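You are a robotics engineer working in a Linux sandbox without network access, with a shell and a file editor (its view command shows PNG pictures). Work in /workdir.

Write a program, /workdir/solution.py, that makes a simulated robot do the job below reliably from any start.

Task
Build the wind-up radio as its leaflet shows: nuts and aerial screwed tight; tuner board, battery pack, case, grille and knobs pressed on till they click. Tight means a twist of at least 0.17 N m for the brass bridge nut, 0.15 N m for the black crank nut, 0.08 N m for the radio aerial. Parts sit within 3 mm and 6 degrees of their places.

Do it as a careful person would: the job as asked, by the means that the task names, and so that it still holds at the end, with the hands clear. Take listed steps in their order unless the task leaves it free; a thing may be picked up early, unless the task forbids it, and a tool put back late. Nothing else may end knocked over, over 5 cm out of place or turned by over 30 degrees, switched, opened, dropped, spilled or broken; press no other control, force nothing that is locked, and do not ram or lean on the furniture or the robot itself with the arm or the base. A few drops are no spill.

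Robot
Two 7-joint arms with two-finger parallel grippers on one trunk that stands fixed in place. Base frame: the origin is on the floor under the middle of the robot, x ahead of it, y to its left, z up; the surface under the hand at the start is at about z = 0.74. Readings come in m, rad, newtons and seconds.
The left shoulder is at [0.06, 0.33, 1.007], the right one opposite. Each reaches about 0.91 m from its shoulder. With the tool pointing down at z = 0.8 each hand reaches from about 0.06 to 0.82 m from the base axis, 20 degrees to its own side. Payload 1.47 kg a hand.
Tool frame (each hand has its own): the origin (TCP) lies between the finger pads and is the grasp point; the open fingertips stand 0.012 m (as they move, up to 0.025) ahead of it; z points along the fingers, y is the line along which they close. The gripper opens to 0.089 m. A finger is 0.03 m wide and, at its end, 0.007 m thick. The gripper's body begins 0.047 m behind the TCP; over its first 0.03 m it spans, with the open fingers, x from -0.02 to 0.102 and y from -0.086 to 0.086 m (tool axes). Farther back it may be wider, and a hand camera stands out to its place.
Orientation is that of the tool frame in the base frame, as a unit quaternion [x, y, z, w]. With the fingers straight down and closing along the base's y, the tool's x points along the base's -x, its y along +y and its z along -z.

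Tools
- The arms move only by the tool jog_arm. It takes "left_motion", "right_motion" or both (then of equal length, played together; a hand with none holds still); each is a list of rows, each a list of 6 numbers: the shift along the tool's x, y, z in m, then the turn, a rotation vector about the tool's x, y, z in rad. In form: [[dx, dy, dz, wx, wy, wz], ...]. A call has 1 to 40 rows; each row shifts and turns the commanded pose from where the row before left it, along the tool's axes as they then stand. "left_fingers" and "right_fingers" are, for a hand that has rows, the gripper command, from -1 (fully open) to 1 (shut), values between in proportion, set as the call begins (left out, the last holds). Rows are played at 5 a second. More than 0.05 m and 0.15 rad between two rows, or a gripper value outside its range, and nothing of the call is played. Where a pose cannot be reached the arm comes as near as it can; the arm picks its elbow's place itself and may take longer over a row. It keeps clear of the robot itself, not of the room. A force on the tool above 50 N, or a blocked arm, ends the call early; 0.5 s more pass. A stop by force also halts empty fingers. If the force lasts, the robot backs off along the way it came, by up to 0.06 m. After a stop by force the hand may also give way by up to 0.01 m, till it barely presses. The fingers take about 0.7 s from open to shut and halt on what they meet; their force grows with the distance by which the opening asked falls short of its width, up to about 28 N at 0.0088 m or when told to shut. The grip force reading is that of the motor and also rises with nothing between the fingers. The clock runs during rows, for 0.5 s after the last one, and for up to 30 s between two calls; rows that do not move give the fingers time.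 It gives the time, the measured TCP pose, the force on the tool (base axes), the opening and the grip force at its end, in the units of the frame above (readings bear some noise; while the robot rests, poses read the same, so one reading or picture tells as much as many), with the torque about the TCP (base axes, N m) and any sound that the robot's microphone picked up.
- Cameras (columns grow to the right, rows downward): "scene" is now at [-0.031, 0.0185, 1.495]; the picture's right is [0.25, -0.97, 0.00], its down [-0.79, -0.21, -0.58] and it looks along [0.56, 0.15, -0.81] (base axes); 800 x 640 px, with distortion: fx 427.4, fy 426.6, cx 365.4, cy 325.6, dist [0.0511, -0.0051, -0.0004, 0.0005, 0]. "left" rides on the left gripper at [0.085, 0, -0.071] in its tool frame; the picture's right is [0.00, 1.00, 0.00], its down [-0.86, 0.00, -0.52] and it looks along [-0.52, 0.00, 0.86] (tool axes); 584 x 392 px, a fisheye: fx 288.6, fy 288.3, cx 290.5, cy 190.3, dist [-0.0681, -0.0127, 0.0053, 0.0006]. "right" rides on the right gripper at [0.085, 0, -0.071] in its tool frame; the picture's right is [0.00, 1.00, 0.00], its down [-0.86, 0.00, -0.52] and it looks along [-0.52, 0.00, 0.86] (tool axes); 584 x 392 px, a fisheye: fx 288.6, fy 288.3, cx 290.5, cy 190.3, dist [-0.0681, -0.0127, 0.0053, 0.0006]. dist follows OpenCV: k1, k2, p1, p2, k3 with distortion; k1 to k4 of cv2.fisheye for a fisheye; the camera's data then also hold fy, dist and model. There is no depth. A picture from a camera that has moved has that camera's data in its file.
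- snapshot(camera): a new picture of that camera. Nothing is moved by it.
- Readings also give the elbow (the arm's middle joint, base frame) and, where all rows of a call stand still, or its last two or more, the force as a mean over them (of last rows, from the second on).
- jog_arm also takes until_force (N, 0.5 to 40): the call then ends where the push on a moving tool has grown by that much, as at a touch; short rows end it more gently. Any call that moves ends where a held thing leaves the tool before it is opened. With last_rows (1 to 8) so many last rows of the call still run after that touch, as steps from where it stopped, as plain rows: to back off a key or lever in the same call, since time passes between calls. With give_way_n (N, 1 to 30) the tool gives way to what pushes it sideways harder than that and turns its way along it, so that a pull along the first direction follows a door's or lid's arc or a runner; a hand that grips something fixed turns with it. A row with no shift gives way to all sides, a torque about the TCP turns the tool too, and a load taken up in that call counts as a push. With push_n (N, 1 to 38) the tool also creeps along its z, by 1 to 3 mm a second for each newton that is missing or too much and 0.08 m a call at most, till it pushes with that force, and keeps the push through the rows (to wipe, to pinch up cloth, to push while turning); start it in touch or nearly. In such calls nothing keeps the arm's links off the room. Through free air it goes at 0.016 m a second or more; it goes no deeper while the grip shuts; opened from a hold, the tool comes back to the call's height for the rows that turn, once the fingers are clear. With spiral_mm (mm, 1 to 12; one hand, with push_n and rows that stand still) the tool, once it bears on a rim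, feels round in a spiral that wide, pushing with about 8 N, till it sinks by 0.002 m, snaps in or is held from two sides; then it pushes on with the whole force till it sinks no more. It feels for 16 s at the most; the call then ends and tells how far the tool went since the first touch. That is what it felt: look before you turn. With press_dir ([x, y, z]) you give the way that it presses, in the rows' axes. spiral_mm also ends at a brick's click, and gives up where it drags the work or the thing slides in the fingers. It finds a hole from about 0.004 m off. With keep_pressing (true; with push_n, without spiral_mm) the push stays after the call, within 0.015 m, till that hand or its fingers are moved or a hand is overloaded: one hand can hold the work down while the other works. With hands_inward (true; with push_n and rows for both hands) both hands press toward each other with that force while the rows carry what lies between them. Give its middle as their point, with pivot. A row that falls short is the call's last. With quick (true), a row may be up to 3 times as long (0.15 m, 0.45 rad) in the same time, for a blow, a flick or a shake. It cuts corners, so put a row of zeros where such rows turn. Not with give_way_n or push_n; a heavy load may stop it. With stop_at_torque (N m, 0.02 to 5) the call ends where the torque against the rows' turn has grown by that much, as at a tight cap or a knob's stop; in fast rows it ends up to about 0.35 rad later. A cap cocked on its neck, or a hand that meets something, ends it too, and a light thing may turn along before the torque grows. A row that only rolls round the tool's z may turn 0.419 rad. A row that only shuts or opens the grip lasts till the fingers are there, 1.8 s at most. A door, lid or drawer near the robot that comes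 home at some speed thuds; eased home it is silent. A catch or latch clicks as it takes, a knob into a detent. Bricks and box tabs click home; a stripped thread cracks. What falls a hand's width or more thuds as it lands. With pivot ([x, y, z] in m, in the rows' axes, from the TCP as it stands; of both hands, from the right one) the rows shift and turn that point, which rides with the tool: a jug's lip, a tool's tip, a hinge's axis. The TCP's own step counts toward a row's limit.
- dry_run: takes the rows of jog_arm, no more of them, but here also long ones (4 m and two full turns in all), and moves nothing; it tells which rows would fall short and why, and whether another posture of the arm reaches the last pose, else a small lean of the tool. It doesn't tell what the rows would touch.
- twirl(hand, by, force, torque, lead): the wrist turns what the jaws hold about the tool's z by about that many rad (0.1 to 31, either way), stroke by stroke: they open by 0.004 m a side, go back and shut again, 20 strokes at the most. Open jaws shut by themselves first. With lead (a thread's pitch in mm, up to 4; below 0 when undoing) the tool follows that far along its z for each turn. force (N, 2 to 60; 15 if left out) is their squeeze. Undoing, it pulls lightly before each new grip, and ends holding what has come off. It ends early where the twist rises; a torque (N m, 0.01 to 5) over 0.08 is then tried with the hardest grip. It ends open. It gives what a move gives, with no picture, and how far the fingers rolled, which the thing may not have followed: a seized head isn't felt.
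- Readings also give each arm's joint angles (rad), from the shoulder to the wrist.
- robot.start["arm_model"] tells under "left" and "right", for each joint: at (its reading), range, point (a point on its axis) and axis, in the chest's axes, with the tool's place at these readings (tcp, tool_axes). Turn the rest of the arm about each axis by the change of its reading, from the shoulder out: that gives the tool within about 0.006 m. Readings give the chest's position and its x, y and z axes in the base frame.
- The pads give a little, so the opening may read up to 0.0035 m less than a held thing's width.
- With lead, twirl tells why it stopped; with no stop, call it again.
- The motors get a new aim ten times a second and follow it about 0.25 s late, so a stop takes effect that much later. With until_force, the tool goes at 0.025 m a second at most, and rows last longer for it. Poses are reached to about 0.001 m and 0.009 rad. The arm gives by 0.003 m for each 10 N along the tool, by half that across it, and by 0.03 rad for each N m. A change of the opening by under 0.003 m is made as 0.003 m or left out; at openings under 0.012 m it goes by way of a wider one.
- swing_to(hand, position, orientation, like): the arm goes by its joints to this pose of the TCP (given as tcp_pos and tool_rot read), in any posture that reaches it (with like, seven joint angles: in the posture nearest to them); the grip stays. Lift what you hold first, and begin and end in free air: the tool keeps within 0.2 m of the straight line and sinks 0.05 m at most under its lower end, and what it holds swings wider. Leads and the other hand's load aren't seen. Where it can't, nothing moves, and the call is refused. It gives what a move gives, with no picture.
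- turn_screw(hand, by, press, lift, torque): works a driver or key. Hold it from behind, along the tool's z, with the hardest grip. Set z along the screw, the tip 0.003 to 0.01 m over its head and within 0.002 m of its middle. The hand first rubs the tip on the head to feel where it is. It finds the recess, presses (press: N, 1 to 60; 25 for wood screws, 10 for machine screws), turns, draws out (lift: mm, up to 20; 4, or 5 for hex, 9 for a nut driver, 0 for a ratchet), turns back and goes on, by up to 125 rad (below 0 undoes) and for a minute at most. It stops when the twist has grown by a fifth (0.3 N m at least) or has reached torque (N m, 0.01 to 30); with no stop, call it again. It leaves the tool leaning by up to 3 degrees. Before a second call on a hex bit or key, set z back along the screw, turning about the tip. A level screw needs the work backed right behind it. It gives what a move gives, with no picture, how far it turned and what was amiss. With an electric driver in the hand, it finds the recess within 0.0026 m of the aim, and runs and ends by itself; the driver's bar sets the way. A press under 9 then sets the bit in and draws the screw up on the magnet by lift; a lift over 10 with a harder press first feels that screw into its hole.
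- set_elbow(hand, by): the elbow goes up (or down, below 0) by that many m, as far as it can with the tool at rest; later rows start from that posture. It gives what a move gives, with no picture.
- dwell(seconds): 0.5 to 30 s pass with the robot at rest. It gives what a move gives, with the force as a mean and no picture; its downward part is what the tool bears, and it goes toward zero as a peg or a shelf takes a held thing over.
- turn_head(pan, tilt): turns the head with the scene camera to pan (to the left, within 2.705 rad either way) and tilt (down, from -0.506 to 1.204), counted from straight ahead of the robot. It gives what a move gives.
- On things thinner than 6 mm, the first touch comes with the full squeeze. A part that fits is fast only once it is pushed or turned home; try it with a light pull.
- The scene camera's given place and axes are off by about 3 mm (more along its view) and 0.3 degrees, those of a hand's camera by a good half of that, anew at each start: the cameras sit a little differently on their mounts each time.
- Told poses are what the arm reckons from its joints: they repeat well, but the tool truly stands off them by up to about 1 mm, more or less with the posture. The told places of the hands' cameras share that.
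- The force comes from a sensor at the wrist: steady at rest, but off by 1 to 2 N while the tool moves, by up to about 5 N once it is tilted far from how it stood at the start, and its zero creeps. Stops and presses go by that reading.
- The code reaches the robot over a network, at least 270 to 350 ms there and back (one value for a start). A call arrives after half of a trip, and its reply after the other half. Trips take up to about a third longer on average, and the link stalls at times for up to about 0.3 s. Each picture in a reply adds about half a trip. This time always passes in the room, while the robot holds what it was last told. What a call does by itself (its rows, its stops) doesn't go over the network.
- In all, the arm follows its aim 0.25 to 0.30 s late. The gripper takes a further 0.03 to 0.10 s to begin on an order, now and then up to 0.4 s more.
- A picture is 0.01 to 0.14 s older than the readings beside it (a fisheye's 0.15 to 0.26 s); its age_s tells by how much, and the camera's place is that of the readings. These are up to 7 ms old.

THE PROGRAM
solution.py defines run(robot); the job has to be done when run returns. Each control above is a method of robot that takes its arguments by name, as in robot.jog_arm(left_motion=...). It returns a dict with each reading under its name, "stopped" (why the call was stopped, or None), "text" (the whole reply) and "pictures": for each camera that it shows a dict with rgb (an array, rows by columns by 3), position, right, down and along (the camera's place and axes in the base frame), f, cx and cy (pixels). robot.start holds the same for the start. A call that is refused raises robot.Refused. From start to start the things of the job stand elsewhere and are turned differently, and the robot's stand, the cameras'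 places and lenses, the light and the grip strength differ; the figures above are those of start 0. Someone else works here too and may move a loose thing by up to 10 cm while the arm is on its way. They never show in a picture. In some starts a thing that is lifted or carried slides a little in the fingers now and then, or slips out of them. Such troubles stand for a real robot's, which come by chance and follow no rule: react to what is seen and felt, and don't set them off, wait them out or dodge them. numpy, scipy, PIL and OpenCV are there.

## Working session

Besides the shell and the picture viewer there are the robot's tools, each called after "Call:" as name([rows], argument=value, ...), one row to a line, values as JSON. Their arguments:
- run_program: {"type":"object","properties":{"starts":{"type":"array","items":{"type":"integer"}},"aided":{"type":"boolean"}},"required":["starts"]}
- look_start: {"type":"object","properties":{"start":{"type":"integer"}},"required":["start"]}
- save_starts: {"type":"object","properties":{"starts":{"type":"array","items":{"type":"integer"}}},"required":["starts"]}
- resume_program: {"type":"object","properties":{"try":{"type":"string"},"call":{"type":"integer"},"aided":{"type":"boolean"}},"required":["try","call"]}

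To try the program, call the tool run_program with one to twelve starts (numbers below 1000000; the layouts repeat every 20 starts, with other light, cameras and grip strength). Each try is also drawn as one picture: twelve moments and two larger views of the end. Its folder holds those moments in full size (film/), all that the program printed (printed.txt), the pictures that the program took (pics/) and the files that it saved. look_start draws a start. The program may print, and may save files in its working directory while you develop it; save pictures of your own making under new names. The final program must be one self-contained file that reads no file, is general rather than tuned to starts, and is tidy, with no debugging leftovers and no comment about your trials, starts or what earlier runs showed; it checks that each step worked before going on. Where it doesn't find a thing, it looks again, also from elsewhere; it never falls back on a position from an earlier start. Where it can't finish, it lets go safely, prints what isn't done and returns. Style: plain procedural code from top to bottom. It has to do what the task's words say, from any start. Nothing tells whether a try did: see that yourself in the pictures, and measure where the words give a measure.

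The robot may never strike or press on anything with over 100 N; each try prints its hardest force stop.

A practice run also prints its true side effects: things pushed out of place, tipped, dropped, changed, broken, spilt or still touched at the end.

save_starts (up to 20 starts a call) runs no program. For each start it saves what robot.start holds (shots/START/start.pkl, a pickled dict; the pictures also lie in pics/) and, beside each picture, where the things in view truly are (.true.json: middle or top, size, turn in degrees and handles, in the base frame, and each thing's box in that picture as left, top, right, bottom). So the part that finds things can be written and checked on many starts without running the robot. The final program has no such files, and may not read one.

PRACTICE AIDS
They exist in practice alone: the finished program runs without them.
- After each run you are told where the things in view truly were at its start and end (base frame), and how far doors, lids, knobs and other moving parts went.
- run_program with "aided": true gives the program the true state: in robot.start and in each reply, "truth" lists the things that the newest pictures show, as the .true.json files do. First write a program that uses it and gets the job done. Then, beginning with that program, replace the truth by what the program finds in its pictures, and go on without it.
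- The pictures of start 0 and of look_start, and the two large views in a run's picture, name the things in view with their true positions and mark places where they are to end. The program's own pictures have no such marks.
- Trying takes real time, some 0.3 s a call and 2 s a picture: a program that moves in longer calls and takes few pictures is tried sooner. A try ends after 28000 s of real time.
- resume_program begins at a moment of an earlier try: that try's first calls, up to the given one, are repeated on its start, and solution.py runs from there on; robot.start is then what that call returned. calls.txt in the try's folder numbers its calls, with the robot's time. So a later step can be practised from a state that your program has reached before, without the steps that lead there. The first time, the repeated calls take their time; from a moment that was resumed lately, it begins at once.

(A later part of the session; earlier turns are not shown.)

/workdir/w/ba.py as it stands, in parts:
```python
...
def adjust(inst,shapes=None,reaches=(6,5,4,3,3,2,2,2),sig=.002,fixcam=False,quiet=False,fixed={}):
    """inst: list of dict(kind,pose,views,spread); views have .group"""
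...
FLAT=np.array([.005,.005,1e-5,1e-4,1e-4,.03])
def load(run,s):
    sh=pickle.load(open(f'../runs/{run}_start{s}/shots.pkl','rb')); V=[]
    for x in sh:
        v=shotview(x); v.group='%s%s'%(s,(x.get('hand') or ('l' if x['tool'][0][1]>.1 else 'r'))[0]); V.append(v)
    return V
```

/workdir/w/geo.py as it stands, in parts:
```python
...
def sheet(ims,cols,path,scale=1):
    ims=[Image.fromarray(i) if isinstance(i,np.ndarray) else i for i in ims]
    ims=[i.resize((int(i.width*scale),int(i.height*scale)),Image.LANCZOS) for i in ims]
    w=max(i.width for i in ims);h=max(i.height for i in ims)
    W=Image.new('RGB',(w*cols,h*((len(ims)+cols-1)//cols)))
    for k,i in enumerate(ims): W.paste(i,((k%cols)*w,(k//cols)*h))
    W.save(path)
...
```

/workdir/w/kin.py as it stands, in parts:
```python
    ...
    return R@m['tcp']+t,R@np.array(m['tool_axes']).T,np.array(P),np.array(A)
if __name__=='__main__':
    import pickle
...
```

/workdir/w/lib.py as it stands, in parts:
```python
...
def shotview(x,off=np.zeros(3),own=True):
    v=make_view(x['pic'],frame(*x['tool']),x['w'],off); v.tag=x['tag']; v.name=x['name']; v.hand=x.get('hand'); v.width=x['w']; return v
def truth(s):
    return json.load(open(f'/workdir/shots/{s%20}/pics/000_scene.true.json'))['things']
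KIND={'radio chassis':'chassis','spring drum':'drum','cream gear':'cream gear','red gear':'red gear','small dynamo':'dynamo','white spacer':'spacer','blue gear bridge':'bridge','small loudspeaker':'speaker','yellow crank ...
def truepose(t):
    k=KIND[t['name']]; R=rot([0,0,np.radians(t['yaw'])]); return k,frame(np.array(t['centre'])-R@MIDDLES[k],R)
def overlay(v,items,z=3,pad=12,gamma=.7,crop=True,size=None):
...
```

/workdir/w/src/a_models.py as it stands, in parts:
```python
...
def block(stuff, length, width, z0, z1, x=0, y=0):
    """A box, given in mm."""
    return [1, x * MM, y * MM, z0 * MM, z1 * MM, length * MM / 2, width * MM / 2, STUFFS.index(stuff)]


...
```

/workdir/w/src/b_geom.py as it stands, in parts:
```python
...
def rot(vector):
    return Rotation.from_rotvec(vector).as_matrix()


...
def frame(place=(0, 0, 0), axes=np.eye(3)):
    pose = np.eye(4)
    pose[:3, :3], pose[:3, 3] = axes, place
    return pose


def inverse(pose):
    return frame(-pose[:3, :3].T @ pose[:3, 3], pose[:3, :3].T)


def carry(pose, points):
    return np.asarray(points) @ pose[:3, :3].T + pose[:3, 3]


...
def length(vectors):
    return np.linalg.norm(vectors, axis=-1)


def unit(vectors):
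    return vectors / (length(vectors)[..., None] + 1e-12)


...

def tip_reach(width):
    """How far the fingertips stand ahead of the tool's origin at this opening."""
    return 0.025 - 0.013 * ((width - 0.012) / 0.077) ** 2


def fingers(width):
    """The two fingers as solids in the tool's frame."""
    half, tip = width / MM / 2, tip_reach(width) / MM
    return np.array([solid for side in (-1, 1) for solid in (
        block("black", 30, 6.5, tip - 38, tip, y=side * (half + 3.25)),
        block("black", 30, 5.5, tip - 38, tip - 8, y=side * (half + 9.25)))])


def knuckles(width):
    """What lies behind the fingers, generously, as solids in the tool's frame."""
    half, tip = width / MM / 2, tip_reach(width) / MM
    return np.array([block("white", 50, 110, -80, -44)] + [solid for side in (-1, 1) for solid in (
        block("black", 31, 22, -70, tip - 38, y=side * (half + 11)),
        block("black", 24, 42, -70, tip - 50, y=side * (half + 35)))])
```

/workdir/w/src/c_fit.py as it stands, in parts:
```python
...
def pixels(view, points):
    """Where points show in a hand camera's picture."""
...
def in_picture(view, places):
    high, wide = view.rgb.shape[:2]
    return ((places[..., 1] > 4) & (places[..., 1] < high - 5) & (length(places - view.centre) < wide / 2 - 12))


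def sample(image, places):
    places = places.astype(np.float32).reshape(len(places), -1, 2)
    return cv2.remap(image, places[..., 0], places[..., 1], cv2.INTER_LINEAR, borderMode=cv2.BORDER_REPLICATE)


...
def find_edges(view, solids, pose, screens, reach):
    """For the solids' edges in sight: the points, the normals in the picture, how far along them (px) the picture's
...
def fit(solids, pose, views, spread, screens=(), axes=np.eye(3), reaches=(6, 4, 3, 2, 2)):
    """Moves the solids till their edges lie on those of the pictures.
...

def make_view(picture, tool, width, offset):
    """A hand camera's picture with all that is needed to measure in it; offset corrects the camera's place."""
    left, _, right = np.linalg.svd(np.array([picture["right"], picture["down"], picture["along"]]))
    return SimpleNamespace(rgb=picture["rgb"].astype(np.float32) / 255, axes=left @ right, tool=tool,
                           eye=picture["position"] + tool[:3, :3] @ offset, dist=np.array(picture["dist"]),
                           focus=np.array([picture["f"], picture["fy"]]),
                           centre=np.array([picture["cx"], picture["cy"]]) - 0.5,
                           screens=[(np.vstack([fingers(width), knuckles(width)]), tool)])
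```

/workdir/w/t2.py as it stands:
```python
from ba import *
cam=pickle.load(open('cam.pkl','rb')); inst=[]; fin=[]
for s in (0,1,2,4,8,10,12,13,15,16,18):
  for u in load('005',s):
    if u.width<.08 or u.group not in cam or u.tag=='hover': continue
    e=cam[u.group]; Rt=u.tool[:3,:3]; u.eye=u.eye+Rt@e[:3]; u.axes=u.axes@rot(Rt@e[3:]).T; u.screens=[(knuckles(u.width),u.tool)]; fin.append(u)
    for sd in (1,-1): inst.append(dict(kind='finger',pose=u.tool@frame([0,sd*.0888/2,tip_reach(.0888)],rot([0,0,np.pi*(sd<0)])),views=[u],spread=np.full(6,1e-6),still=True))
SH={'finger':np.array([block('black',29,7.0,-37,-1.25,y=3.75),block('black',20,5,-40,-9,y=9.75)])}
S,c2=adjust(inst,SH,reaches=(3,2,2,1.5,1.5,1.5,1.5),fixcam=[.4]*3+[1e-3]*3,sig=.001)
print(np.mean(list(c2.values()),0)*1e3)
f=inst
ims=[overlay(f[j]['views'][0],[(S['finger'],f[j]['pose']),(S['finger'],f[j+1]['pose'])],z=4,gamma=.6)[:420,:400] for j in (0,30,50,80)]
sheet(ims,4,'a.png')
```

View /workdir/w/a.png

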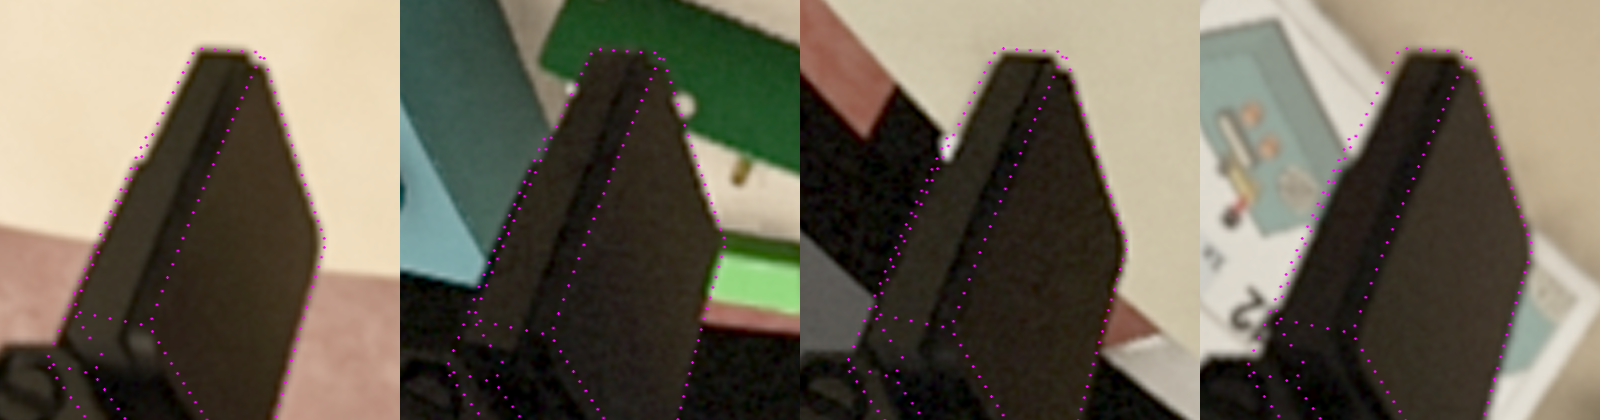

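```bash
cd /workdir/w; cat >> t2.py <<'EOF'
for j in (0,80):
    i=f[j]; v=i['views'][0]
    pts,nor,gap,cl=find_edges(v,S['finger'],i['pose'],v.screens,2)
    pl=pixels(v,pts); m=np.nonzero(cl>.9)[0][::9]
    for q in m: print(pl[q].round(1),nor[q].round(1),'gap %.2f'%gap[q],sample(v.rgb,(pl[q]+np.arange(-3,3.1,1)[:,None]*nor[q])[None])[0,:,1])
EOF
python t2.py | tail -22
```

```text
[ 0.13 -0.12  0.03 -0.    0.    0.  ]
[385.5 281.7] [-0.9 -0.3] gap -0.36 [0.09 0.12 0.25 0.49 0.68 0.74 0.74]
[391.6 264. ] [-0.9 -0.3] gap 0.20 [0.1  0.09 0.15 0.36 0.6  0.72 0.74]
[398.  243.6] [-1.  -0.3] gap 0.28 [0.1  0.1  0.12 0.34 0.6  0.73 0.74]
[395.2 318.4] [-1.   0.3] gap 0.01 [0.07 0.08 0.1  0.2  0.28 0.31 0.3 ]
[389.3 297. ] [-1.   0.3] gap -0.00 [0.09 0.1  0.12 0.18 0.23 0.25 0.23]
[402.  238.2] [-0.9  0.4] gap -1.72 [0.05 0.09 0.15 0.18 0.16 0.18 0.32]
[431.5 262.7] [-0.9  0.4] gap -1.09 [0.62 0.51 0.32 0.15 0.07 0.07 0.07]
[421.3 241.5] [-0.9  0.4] gap 0.49 [0.71 0.72 0.69 0.5  0.25 0.09 0.07]
[437.5 272.2] [-0.9  0.4] gap -0.21 [0.76 0.74 0.59 0.34 0.12 0.06 0.07]
[408.1 344.6] [-0.8 -0.6] gap 0.36 [0.43 0.38 0.4  0.5  0.59 0.66 0.7 ]
[395.2 266.7] [-0.9 -0.3] gap -0.89 [0.05 0.13 0.33 0.51 0.62 0.64 0.63]
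[402.  246.5] [-1.  -0.3] gap -0.85 [0.05 0.12 0.3  0.5  0.63 0.65 0.65]
[404.7 333.7] [-1.   0.3] gap -1.13 [0.05 0.16 0.38 0.59 0.69 0.7  0.7 ]
[398.7 311.5] [-1.   0.3] gap -1.14 [0.07 0.19 0.39 0.57 0.67 0.68 0.67]
[392.7 291. ] [-1.   0.3] gap -0.97 [0.06 0.15 0.35 0.55 0.65 0.66 0.66]
[421.8 231.9] [-0.1 -1. ] gap -0.07 [0.04 0.06 0.17 0.36 0.55 0.65 0.67]
[445.7 277.6] [-0.9  0.4] gap -1.76 [0.63 0.44 0.2  0.05 0.02 0.03 0.03]
[435.  254.9] [-0.9  0.4] gap -0.19 [0.68 0.65 0.53 0.3  0.1  0.04 0.03]
[424.8 234.9] [-0.9  0.5] gap -0.11 [0.67 0.65 0.54 0.33 0.13 0.04 0.04]
[449.4 283.2] [-0.9  0.4] gap -0.73 [0.71 0.64 0.44 0.2  0.06 0.02 0.02]
[439.  261.1] [-0.9  0.4] gap 0.26 [0.68 0.65 0.54 0.37 0.19 0.06 0.03]
```

```bash
cd /workdir/w; cat > t3.py <<'EOF'
from ba import *
np.set_printoptions(precision=5)
sh=pickle.load(open('../runs/005_start4/shots.pkl','rb'))
for x in sh[:14:2]:
    p=x['pic']; A=np.array([p['right'],p['down'],p['along']]); P,R=x['tool']
    print(x['hand'],p['position'],p['along'],(p['position']-P)@R*1e3,(A@R)[2],x['w'])
EOF
python t3.py
```

```text
right [ 0.4197 -0.3006  1.1006] [-0.0047 -0.0011 -1.    ] [ 85.26717   0.      -71.37275] [-0.51686  0.0011   0.85609] 0.0888
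right [ 0.65   -0.0311  1.1012] [-0.0016 -0.0031 -1.    ] [ 85.49513   0.22637 -71.63261] [-0.51796  0.00256  0.85541] 0.0888
right [ 0.6855 -0.1425  0.96  ] [-0.0925  0.5098 -0.8553] [ 85.13787  -0.24224 -71.53086] [-0.51681  0.00167  0.8561 ] 0.0888
right [ 0.4626 -0.3001  0.9604] [-0.0898  0.5085 -0.8563] [ 85.25919   0.17564 -71.2    ] [-0.51637  0.00033  0.8563 ] 0.0888
right [ 0.3939 -0.1629  0.9609] [-0.0901  0.5067 -0.8574] [ 84.79516  -0.11878 -71.47011] [-0.51596  0.00204  0.85661] 0.0888
left [0.4197 0.5    1.0999] [-0.0001 -0.0026 -1.    ] [ 84.94436   0.25636 -70.71548] [-0.51832  0.00121  0.85519] 0.0888
left [0.6502 0.2402 1.0993] [-0.0089 -0.0002 -1.    ] [ 84.94548   0.14605 -70.25051] [-0.51882  0.00158  0.85493] 0.0888
```

```bash
cd /workdir/w; cat > t3.py <<'EOF'
from ba import *
np.set_printoptions(precision=4)
M=[]
for s in range(20):
    d=pickle.load(open(f'../shots/{s}/start.pkl','rb'))
    for h in ('left','right'):
        p=d['pictures'][h]; A=np.array([p['right'],p['down'],p['along']]); P=np.array(d[h+'_tcp_pos']); R=Rotation.from_quat(d[h+'_tool_rot']).as_matrix()
        M.append(np.r_[(p['position']-P)@R*1e3,(A@R)[2],(A@R)[0],p['f'],p['cx'],p['cy']])
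M=np.array(M); print(M.mean(0),M.std(0),np.arctan2(-M[:,3],M[:,5]).mean())
EOF
python t3.py
```

```text
[ 85.0943   0.0468 -71.1876  -0.5171  -0.0002   0.8559  -0.0001   1.       0.0002 288.6    290.5    190.3   ] [0.2627 0.2667 0.4644 0.0008 0.0012 0.0004 0.0011 0.     0.0009 0.     0.     0.    ] 0.5434247091676555
```

```bash
cd /workdir/w; python - <<'EOF'
s=open('/workdir/w/src/c_fit.py').read()
a=s.index('def make_view')
s=s[:a]+'''def make_view(picture, width, offset):
    """A hand camera's picture with all that is needed to measure in it; offset corrects the camera's place."""
    left, _, right = np.linalg.svd(np.array([picture["right"], picture["down"], picture["along"]]))
    tool = frame(picture["position"], (left @ right).T) @ inverse(CAMERA)
    return SimpleNamespace(rgb=picture["rgb"].astype(np.float32) / 255, axes=left @ right, tool=tool,
                           eye=picture["position"] + tool[:3, :3] @ offset, dist=np.array(picture["dist"]),
                           focus=np.array([picture["f"], picture["fy"]]),
                           centre=np.array([picture["cx"], picture["cy"]]) - 0.5,
                           screens=[(np.vstack([fingers(width), knuckles(width)]), tool)])
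'''
open('/workdir/w/src/c_fit.py','w').write(s)
s=open('/workdir/w/src/b_geom.py').read()
s=s.replace('''def tip_reach''','''CAMERA = frame([0.0851, 0, -0.0712], rot([0, -0.5434, 0]) @ rot([0, 0, np.pi / 2]))


def tip_reach''')
open('/workdir/w/src/b_geom.py','w').write(s)
s=open('/workdir/w/lib.py').read()
s=s.replace("make_view(x['pic'],frame(*x['tool']),x['w'],off);","make_view(x['pic'],x['w'],off); v.told=frame(*x['tool']);")
open('/workdir/w/lib.py','w').write(s)
EOF
sed -i '/^for j in (0,80)/,$d; s/reaches=(3,2,2,1.5,1.5,1.5,1.5)/reaches=(3,3,2,2,2,1.5,1.5)/' t2.py;  python t2.py | sed 's/\[[-0. ]*\];/;/g' | cut -c1-1300
```

```text
finger a10>9.9?  a14.5>14.7  b2.5>2.5?  b3.5>3.9  y3.75>4.1  y9.75>9.8?  z-40>-40.0?  z-37>-36.1  z-9>-9.1?  z-1.25>-2.1
0l [ 0.2  -0.23  0.13] ; 10l [ 0.13 -0.13 -0.41] ; 12l [-0.22 -0.08 -0.22] ; 13l [-0.18 -0.21  0.07] ; 15l [-0.01 -0.25 -0.21] ; 16l [-0.1  -0.17  0.03] ; 18l [-0.07 -0.48  0.18] ; 1l [ 0.3   0.17 -0.29] ; 2l [ 0.04  0.05 -0.19] ; 4l [-0.01 -0.11  0.36] ; 8l [-0.03 -0.24  0.6 ] ; inliers 0.7306741497962184
[ 0.   -0.15  0.   -0.    0.    0.  ]
```

View /workdir/w/a.png

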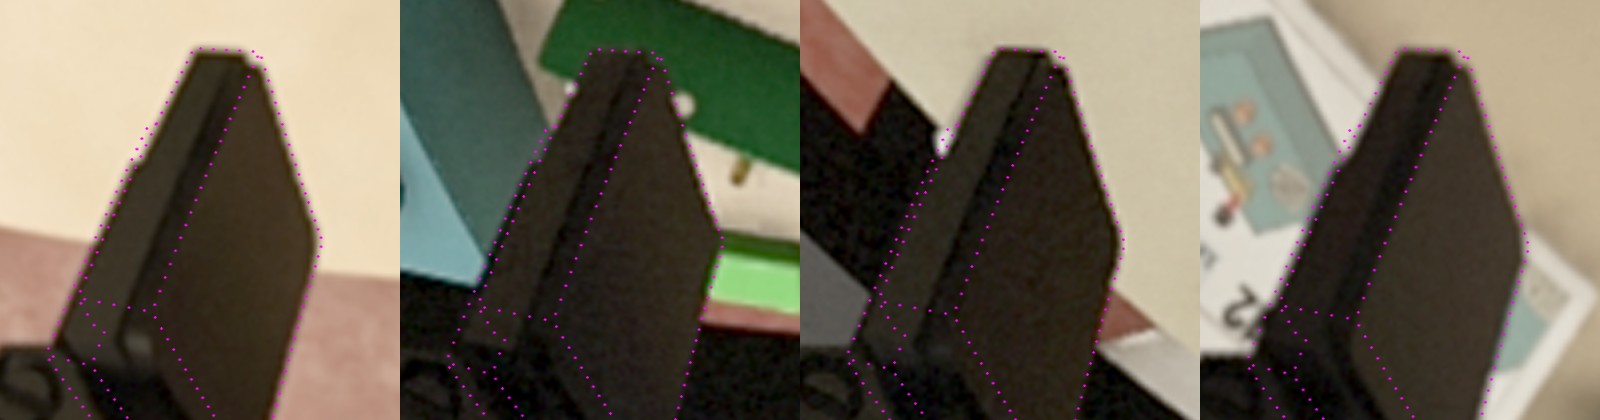

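```bash
cd /workdir/w; python - <<'EOF'
s=open('/workdir/w/src/b_geom.py').read()
s=s.replace('''block("black", 30, 6.5, tip - 38, tip, y=side * (half + 3.25)),
        block("black", 30, 5.5, tip - 38, tip - 8, y=side * (half + 9.25)))])''','''block("black", 29.4, 7.8, tip - 38.5, tip - 2.1, y=side * (half + 4.1)),
        block("black", 20, 4.5, tip - 40, tip - 13, y=side * (half + 10.2)))])''')
open('/workdir/w/src/b_geom.py','w').write(s)
s=open('/workdir/w/src/c_fit.py').read()
s=s.replace("screens=[(np.vstack","width=width, screens=[(np.vstack")
s+='''

def camera_error(view):
    """How far the camera truly sits from where the view has it (tool axes), by the fingers in its picture."""
    bare = SimpleNamespace(**{**vars(view), "screens": [(knuckles(view.width), view.tool)]})
    pose, _ = fit(fingers(view.width), view.tool, [bare], np.array([3 * MM] * 3 + [1e-5] * 3),
                  reaches=(10, 8, 6, 4, 3, 2, 2))
    return (view.tool[:3, 3] - pose[:3, 3]) @ view.tool[:3, :3]
'''
open('/workdir/w/src/c_fit.py','w').write(s)
s=open('/workdir/w/ba.py').read()
a=s.index('def load')
s=s[:a]+'''def load(run,s,cal=True):
    sh=pickle.load(open(f'../runs/{run}_start{s}/shots.pkl','rb')); V=[]; f=f'/tmp/cal{run}_{s}.pkl'
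    sh=[x for x in sh if x['pic']['model']=='fisheye']
    for x in sh:
        if 'hand' not in x:
            if x['tag'] in ('side','below'): x['hand']='left' if x['pic']['position'][1]>0 else 'right'; x['hw']=x['w']; x['w']=.06; x['holder']=frame(*x['tool'])
            elif x['tag']=='around': x['hand']='right' if x['name'][0]=='b' else 'left'
            elif x['tag']=='above': h=x['hand']='left' if x['tool'][0][1]>0 else 'right'
            else: x['hand']=h
    if not os.path.exists(f):
        E={h:np.array([camera_error(shotview(x)) for x in sh if x['hand']==h and x['tag'] in ('survey','around','above')] or [np.zeros(3)]) for h in ('left','right')}
        pickle.dump(E,open(f,'wb'))
    E=pickle.load(open(f,'rb'))
    for x in sh:
        v=shotview(x,np.median(E[x['hand']],0)*cal); v.group='%s%s'%(s,x['hand'][0]); v.holder=x.get('holder'); v.hw=x.get('hw'); V.append(v)
        if v.holder is not None: v.screens.append((np.vstack([fingers(v.hw),knuckles(v.hw)]),v.holder))
    return V
'''
open('/workdir/w/ba.py','w').write(s)
EOF
cat > t3.py <<'EOF'
from ba import *
cam=pickle.load(open('cam.pkl','rb'))
for r,s in [('004',26),('004',6),('004',9),('004',29)]+[('005',s) for s in (0,1,2,4,6,8,10,12,13,15,16,18)]:
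    load(r,s); E=pickle.load(open(f'/tmp/cal{r}_{s}.pkl','rb')); m=np.median(E['left'],0)
    print(s,m*1e3,(m-cam.get('%dl'%s,np.r_[m,m])[:3])*1e3,E['left'].std(0)*1e3,E['right'].std(0)*1e3)
EOF
time python t3.py
```

```text
26 [ 1.9   0.1  -1.13] [-0.02  0.14 -1.31] [0.1  0.03 0.2 ] [0.28 0.01 0.2 ]
6 [ 1.48  1.81 -1.52] [ 0.24 -0.19 -0.24] [0.24 0.03 0.11] [0.11 0.01 0.29]
9 [ 0.08 -0.57 -2.  ] [0. 0. 0.] [0.17 0.01 0.36] [0.3  0.03 0.58]
29 [ 0.73  1.01 -0.64] [0. 0. 0.] [0. 0. 0.] [0.23 0.02 0.4 ]
0 [ 0.35  0.42 -1.06] [ 0.1  -0.25  0.53] [0.05 0.03 0.05] [0.03 0.03 0.13]
1 [ 1.03 -0.36  1.08] [ 0.28  0.23 -0.22] [0.02 0.01 0.04] [0.02 0.02 0.02]
2 [-0.25 -0.26 -0.79] [ 0.13  0.07 -0.14] [0.03 0.02 0.03] [0.07 0.02 0.05]
4 [ 0.17 -1.1  -0.55] [-0.15 -0.05  0.45] [0.07 0.03 0.05] [0.04 0.01 0.06]
6 [ 1.38  1.85 -0.45] [ 0.14 -0.14  0.82] [0.08 0.02 0.08] [0.02 0.01 0.03]
8 [-1.61 -1.47  0.28] [-0.16 -0.48  0.61] [0.06 0.02 0.06] [0.01 0.01 0.08]
10 [ 1.35  0.06 -1.98] [-0.12  0.15  0.27] [0.03 0.01 0.16] [0.03 0.02 0.09]
12 [ 0.89  0.4  -0.36] [-0.16 -0.4  -0.02] [0.12 0.04 0.07] [0.01 0.01 0.06]
13 [-2.42 -1.59  1.86] [-0.11 -0.24  0.44] [0.04 0.02 0.05] [0.01 0.01 0.01]
15 [-0.04 -0.83 -1.81] [ 0.08 -0.18  0.02] [0.09 0.04 0.1 ] [0.03 0.02 0.04]
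16 [-1.33 -0.26  1.51] [-0.06 -0.11  0.19] [0.03 0.01 0.02] [0.03 0.01 0.06]
18 [-2.96  0.34  2.21] [-0.1  -0.42  0.25] [0.02 0.01 0.05] [0.01 0.01 0.05]
real	0m9.527s
user	0m8.150s
sys	0m0.854s
```

```bash
cd /workdir/w; cat > t3.py <<'EOF'
from ba import *
KIND.update({'knob':'knob','black nut':'black nut'})
inst=[]
GZ={'drum':.06,'cream gear':.012,'red gear':.022,'dynamo':.012,'speaker':.03,'knob':.005,'black nut':.005,'grille':.004,'spacer':.022,'brass nut':.005,'crank':.002,'battery':.003,'tuner':.002}
for s in (26,6,9,29):
    V=load('004',s); T=truth(s)
    for n in dict.fromkeys(v.name for v in V):
        d={v.tag:v for v in V if v.name==n}
        if 'at' not in d: continue
        k=KIND[n]; at=d['at']; c=at.tool[:3,3]
        ts=[t for t in T if t['name']==n]
        if ts:
            t=min(ts,key=lambda t:length(np.array(t['centre'])-c)); P=truepose(t)[1]
            if t['tilt']>5: continue
        else: P=frame([c[0],c[1],.74])
        i=dict(kind=k,pose=P,views=[d['above'],at],spread=np.array([.002,.002,.0003,1e-4,1e-4,.02]))
        i['pose'],q=fit(SHAPES[k],P,i['views'],i['spread'],reaches=(8,6,4,3,2)); inst.append(i)
        if s==9 and k=='speaker': continue
        rel=inverse(at.tool)@i['pose']; rel[1,3]*=k not in ROUND
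        for tag in ('held','side','below'):
            v=d[tag]; H=v.tool if tag=='held' else v.holder
            sp_=np.array([.002]*3+[.03]*3)
            Q,q=fit(SHAPES[k],H@rel,[v],sp_,reaches=(12,10,8,6,4,3,2)); inst.append(dict(kind=k,pose=Q,views=[v],spread=sp_/2))
for s in (0,1,2,4,6,8,10,12,13,15,16,18):
    V=load('005',s); T=truth(s)
    for t in T:
        k,P=truepose(t)
        if t['tilt']>0 or k in('chassis','case'): continue
        vs=[v for v in V if length(v.eye-t['centre'])<.27 and in_picture(v,pixels(v,np.array(t['centre'])))]
        if len(vs)>=2: inst.append(dict(kind=k,pose=P,views=vs[:4],spread=np.array([.001,.001,.0005,1e-4,1e-4,.02])))
V=load('004',26); t=[t for t in truth(26) if 'gear bridge' in t['name']][0]
inst.append(dict(kind='bridge',pose=truepose(t)[1],views=[v for v in V if v.name==t['name']],spread=np.array([.001,.001,.0005,1e-4,1e-4,.02])))
S,c=adjust(inst,reaches=(4,4,3,3,2,2,2),fixcam=[.1]*3+[.3]*3,sig=.0005)
ims=[]
for k in S:
    L=[i for i in inst if i['kind']==k]; done=[]
    for i in L:
        for v in i['views']:
            if v.tag in ('at','side','below') and v.tag not in done or (k=='bridge' and len(done)<3): done.append(v.tag); ims.append(overlay(v,[(S[k],i['pose'])],size=205,pad=5,gamma=.6))
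sheet(ims,9,'a.png')
EOF
time python t3.py | grep -v inliers
```

```text
black nut r3>3.0  r12>12.1  z10>10.0  z16>16.1
brass nut r2.75>3.2  r7>6.9  r11.75>11.6  z3.5>3.0  z14>14.3
bridge a95>94.9  b13>13.0  r3.25>3.2  r8.5>8.5  x-82>-83.0  x-40>-41.0  x-5.5>-5.9  x24>24.1  x82>83.1  z6>6.0
crank a23.5>23.1  b6.75>6.7  r3>3.1  r7>7.5  r11>11.7  x32.5>32.2  x48>48.1  z6>7.7  z8>8.8  z30>28.2
cream gear r3>3.3  r6.25>6.3  r8.25>8.7  r21>21.3  z15>15.2  z24.5>23.8  z34>34.4
drum r3>3.0  r7.5>7.7  r25.5>25.9  z12>12.0  z80>80.2
dynamo r6.75>7.2  r13.5>13.6  r14>13.9  z3>3.1  z22>21.8  z32>31.7
grille r25.5>25.3  r28.75>28.7  z10>10.0  z13>12.1
knob r3.5>3.3  r12.25>12.3  z10>10.0  z16>15.6
red gear r3>3.1  r6.25>6.5  r7.5>8.2  r18.5>18.8  z14.5>14.5  z24>24.0  z33>33.0
spacer r3>3.1  r7.5>7.8  z35>35.3
speaker r12.5>12.8  r16>15.9  r24.5>24.5  r26.5>26.7  r27.5>27.7  z20>19.9  z42>41.7  z47>47.0  z48>48.5
tuner a7.5>7.6  a10>9.9  a42>42.7  b3.5>3.8  b10>9.4  b19>19.3  r3>2.9  r8.5>8.5  x-35>-35.2  x-23>-23.5  x23>22.7  x35>34.8  y-12>-11.2  y-8>-8.4  y4>4.1  y12>12.1  z2>1.2  z5>5.0  z14>15.3  z16>16.0  z62>61.2
real	0m16.410s
user	0m15.662s
sys	0m1.120s
```

View /workdir/w/a.png

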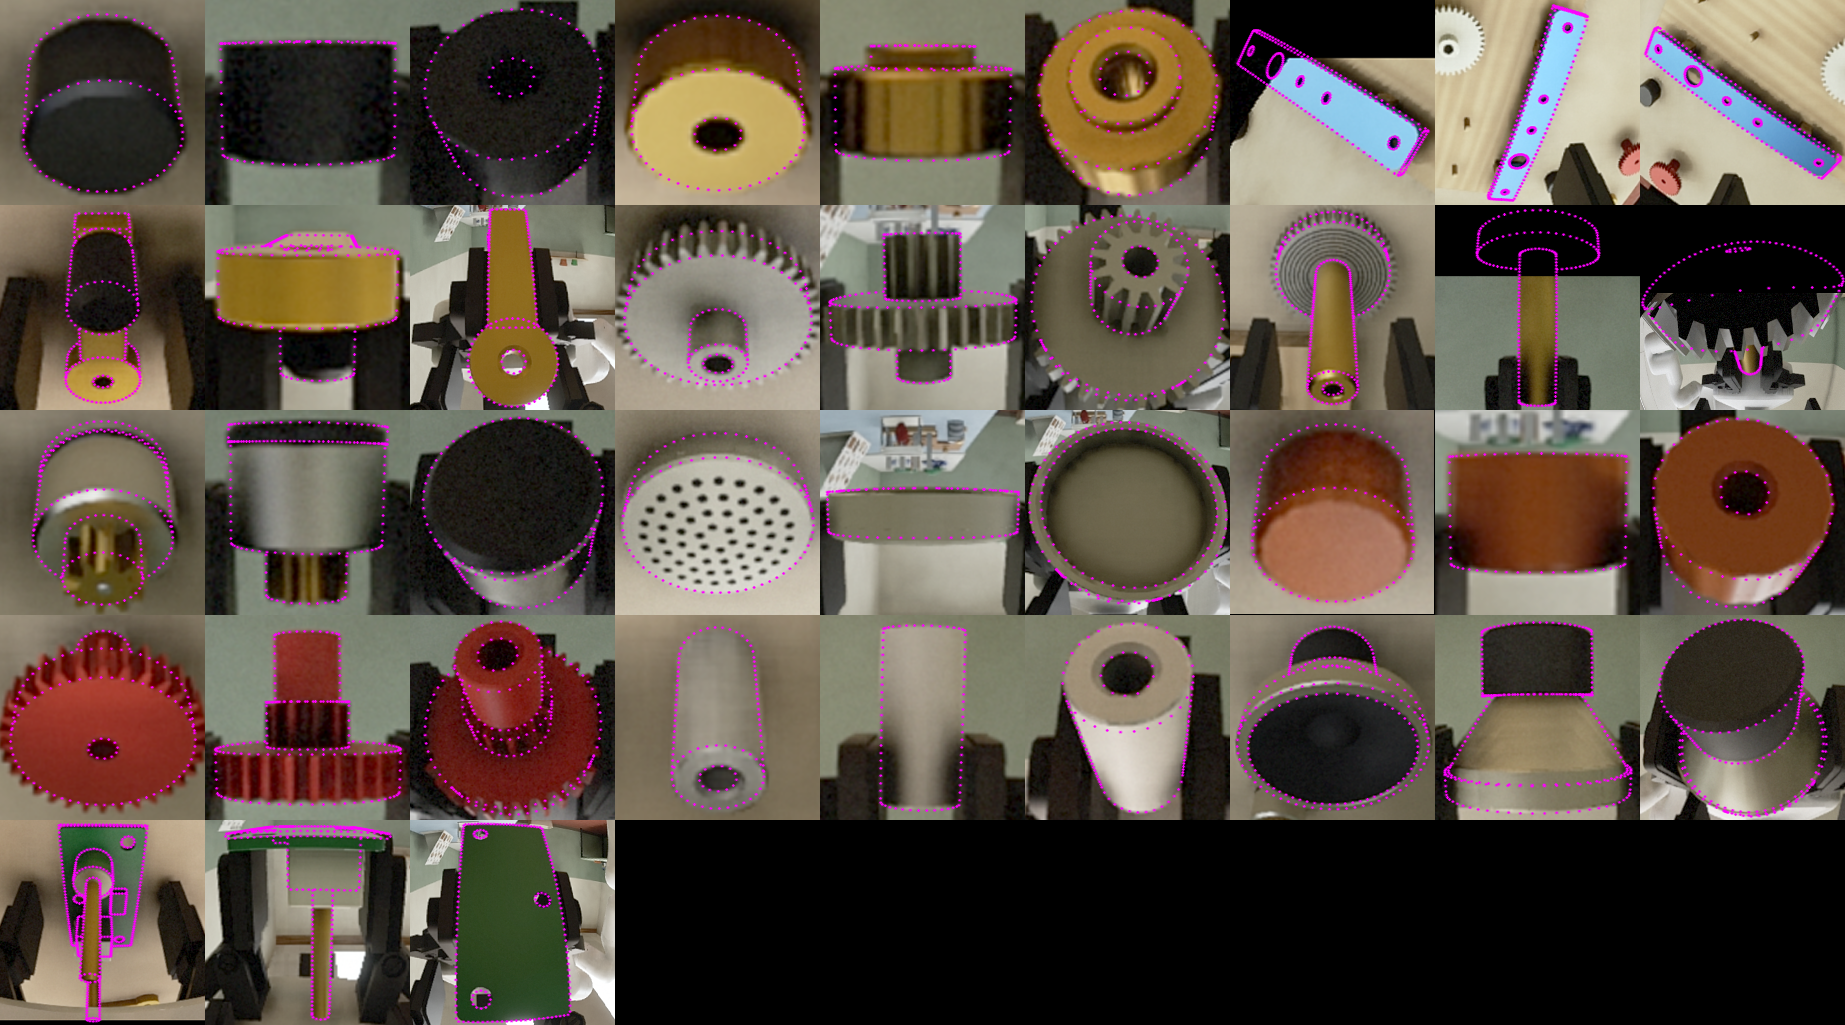

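```bash
cd /workdir/w; cat > t3.py <<'EOF'
from ba import *
def plane(v,P,rx,ry,z,res,g=.7,grid=20):
    a,b=np.meshgrid(np.arange(*rx,res),np.arange(ry[1],ry[0],-res)); X=carry(P,np.stack([a,b,0*a+z],-1)*MM); u=pixels(v,X).astype(np.float32)
    im=(255*np.clip(cv2.remap(v.rgb,u[...,0],u[...,1],cv2.INTER_CUBIC),0,1)**g).astype(np.uint8)
    for x in range(rx[0]//grid*grid+grid,rx[1],grid): im[::4,int((x-rx[0])/res)]=(255,0,255); cv2.putText(im,str(x),(int((x-rx[0])/res),10),0,.35,(0,0,255))
    for y in range(ry[0]//grid*grid+grid,ry[1],grid): im[int((ry[1]-y)/res),::4]=(255,0,255); cv2.putText(im,str(y),(0,int((ry[1]-y)/res)),0,.35,(0,0,255))
    return im
if __name__=='__main__':
  ims=[]
  for s in (0,2,4,8,12,16):
    V=load('005',s); t=[t for t in truth(s) if 'gear bridge' in t['name']][0]; P=truepose(t)[1]; P[2,3]=.74
    c=carry(P,[.02,.04,0]); v=min([v for v in V if v.tag=='survey'],key=lambda v:length(v.eye[:2]-c[:2]+[.04,0])); print(t['centre'],t['yaw'])
    ims.append(plane(v,P,(-130,190),(-50,170),14,.53))
  sheet(ims,3,'a.png')
  V=[v for v in load('004',26) if v.name=='blue gear bridge']
  sheet([(255*v.rgb[:300]**.7).astype(np.uint8) for v in V[:9]],3,'b.png')
EOF
python t3.py
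```

```text
[0.492, -0.026, 0.769] -90.0
[0.533, -0.083, 0.769] -88.0
[0.566, -0.198, 0.769] -90.0
[0.542, -0.076, 0.769] -90.0
[0.542, -0.126, 0.769] -90.0
[0.492, -0.026, 0.769] -90.0
```

View /workdir/w/a.png

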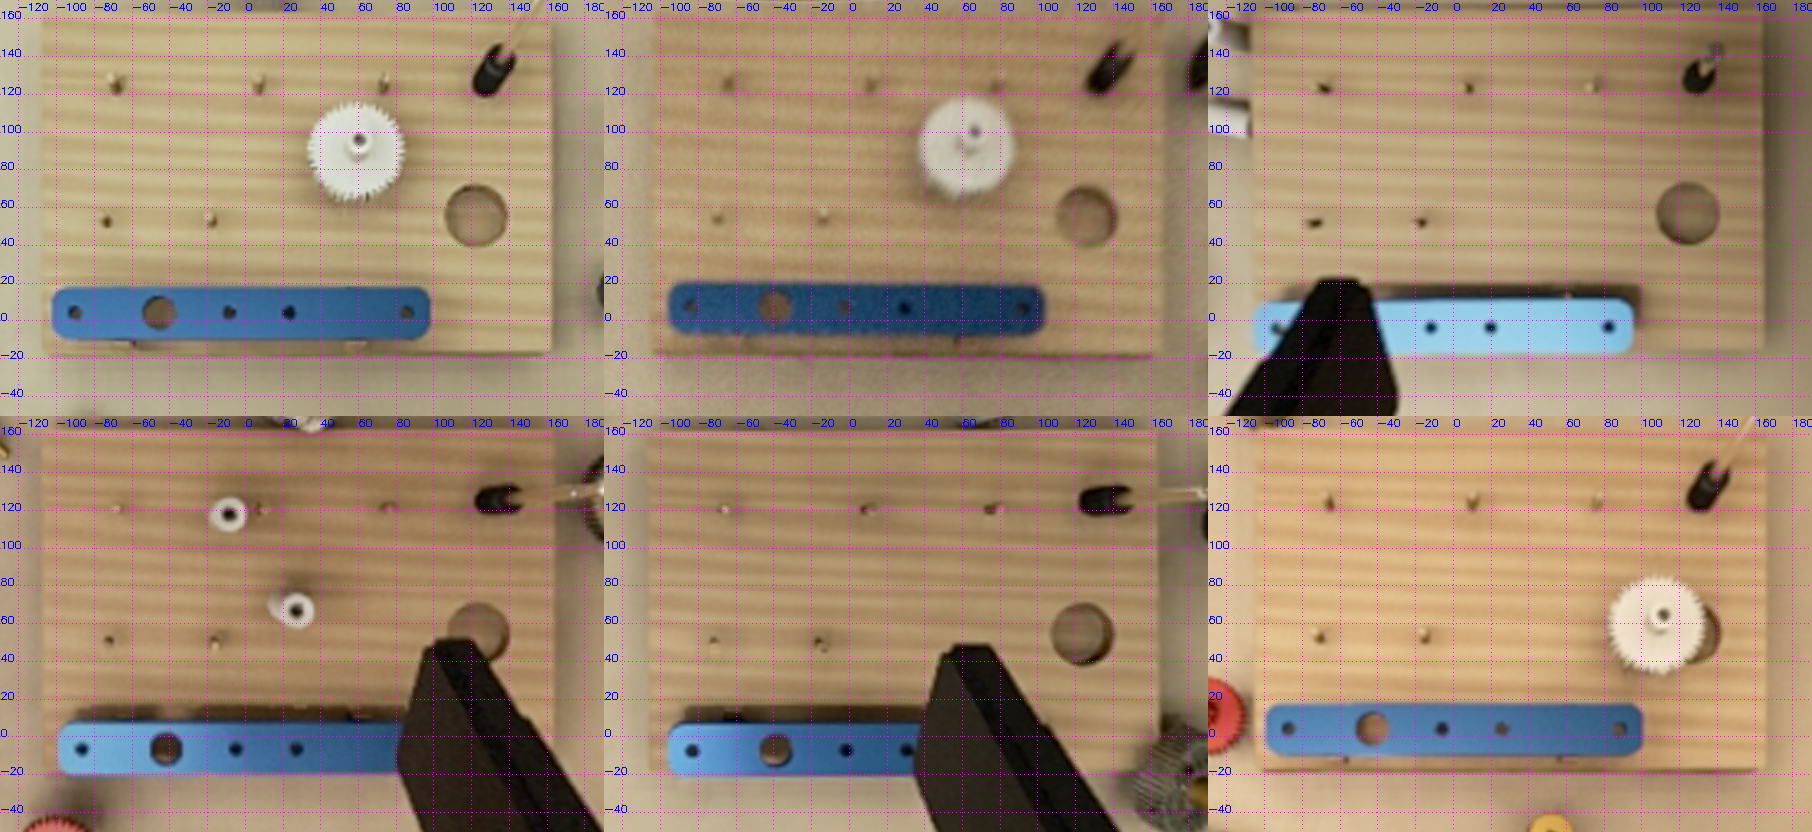

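View /workdir/w/b.png

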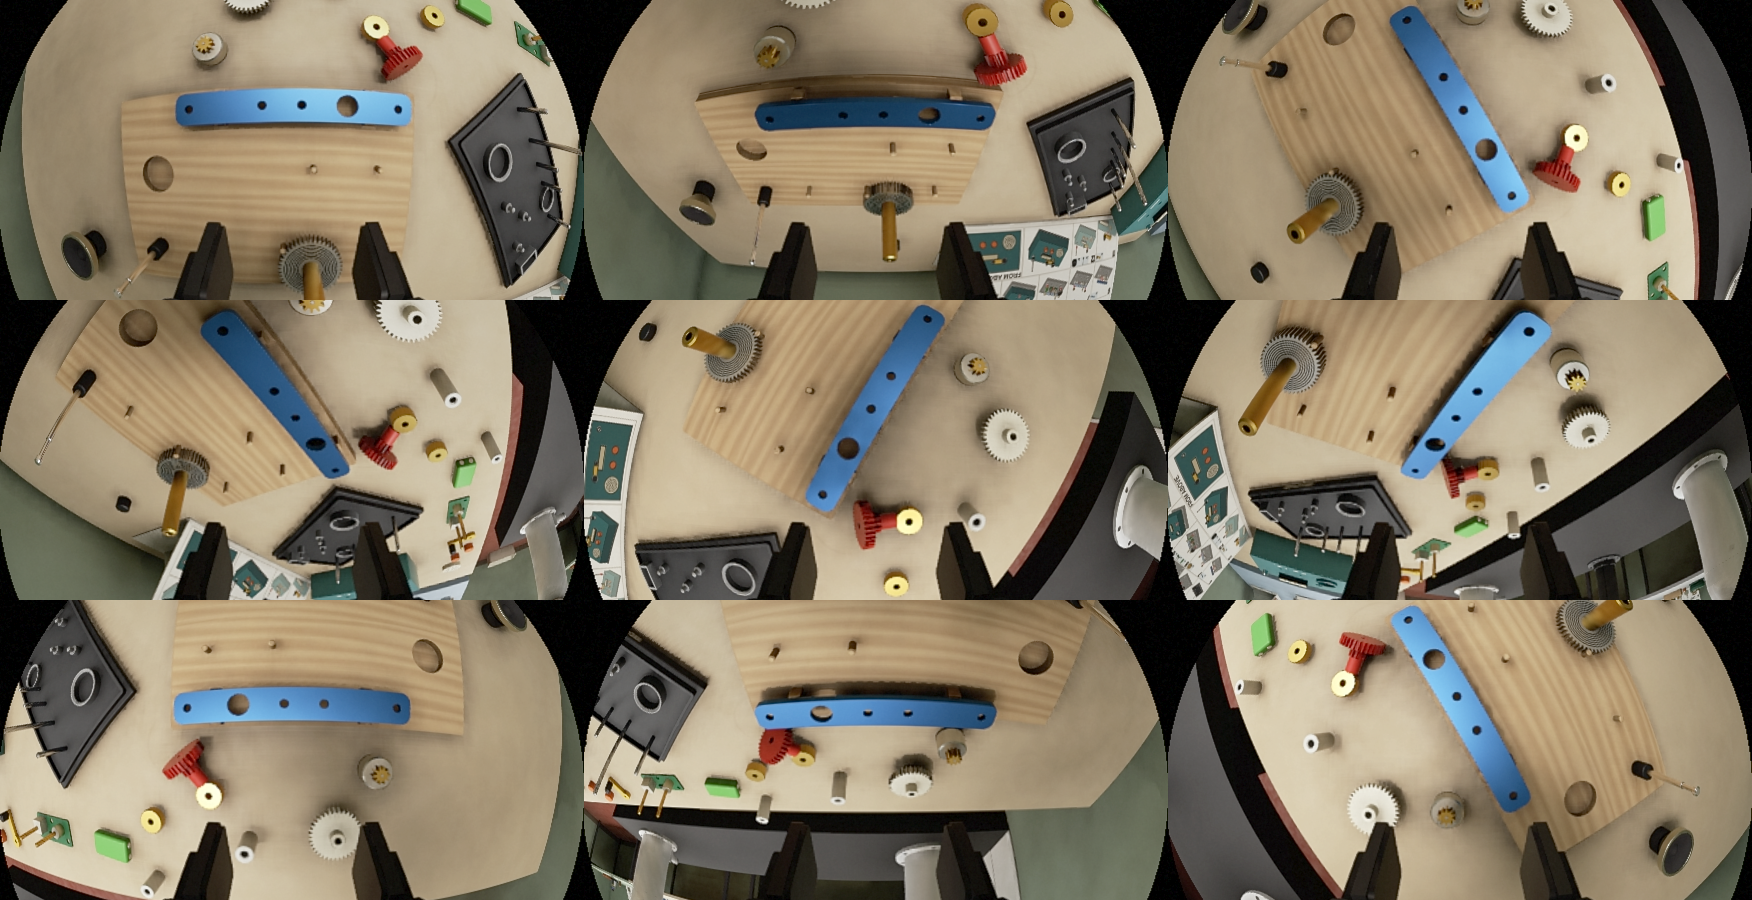

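```bash
cd /workdir/w; cat > t4.py <<'EOF'
from ba import *
from t3 import plane
V=[v for v in load('004',26) if v.name=='blue gear bridge']
t=[t for t in truth(26) if 'gear bridge' in t['name']][0]; P=truepose(t)[1]; P[2,3]=.74
A=P@frame([.127,.125,0]); ims=[]
for v in V:
    if not in_picture(v,pixels(v,carry(A,[[0,0,0],[0,0,.11]]))).all(): continue
    d=A[:3,3]-v.eye; d[2]=0; d=unit(d); F=frame(A[:3,3],np.stack([np.cross(d,UP),UP,-d],1))
    ims.append(plane(v,F,(-20,20),(0,125),0,.2,.6,10))
V=load('004',26); v=[v for v in V if v.name=='tuner board']
for u in (v[0],v[3]): ims.append(cv2.resize((255*u.rgb[20:330,200:380]**.6).astype(np.uint8),None,fx=2,fy=2,interpolation=cv2.INTER_CUBIC))
Image.fromarray(np.hstack([np.pad(i,((0,630-len(i)),(0,0),(0,0))) for i in ims])[:,-1900:]).save('a.png')
ims=[]
for s in (0,1,2,4,8,10,12,13,15,16,18):
    V=load('005',s); t=[t for t in truth(s) if t['name']=='tuner board'][0]
    for v in [v for v in V if v.name=='tuner board'][:1+(s<5)]:
        c=pixels(v,np.array(t['centre'])); ims.append(cv2.resize(cv2.getRectSubPix((255*v.rgb**.6).astype(np.uint8),(150,150),tuple(map(float,c))),None,fx=2,fy=2,interpolation=cv2.INTER_CUBIC))
sheet(ims[:12],6,'b.png')
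EOF
python t4.py
```

```text
(no output)
```

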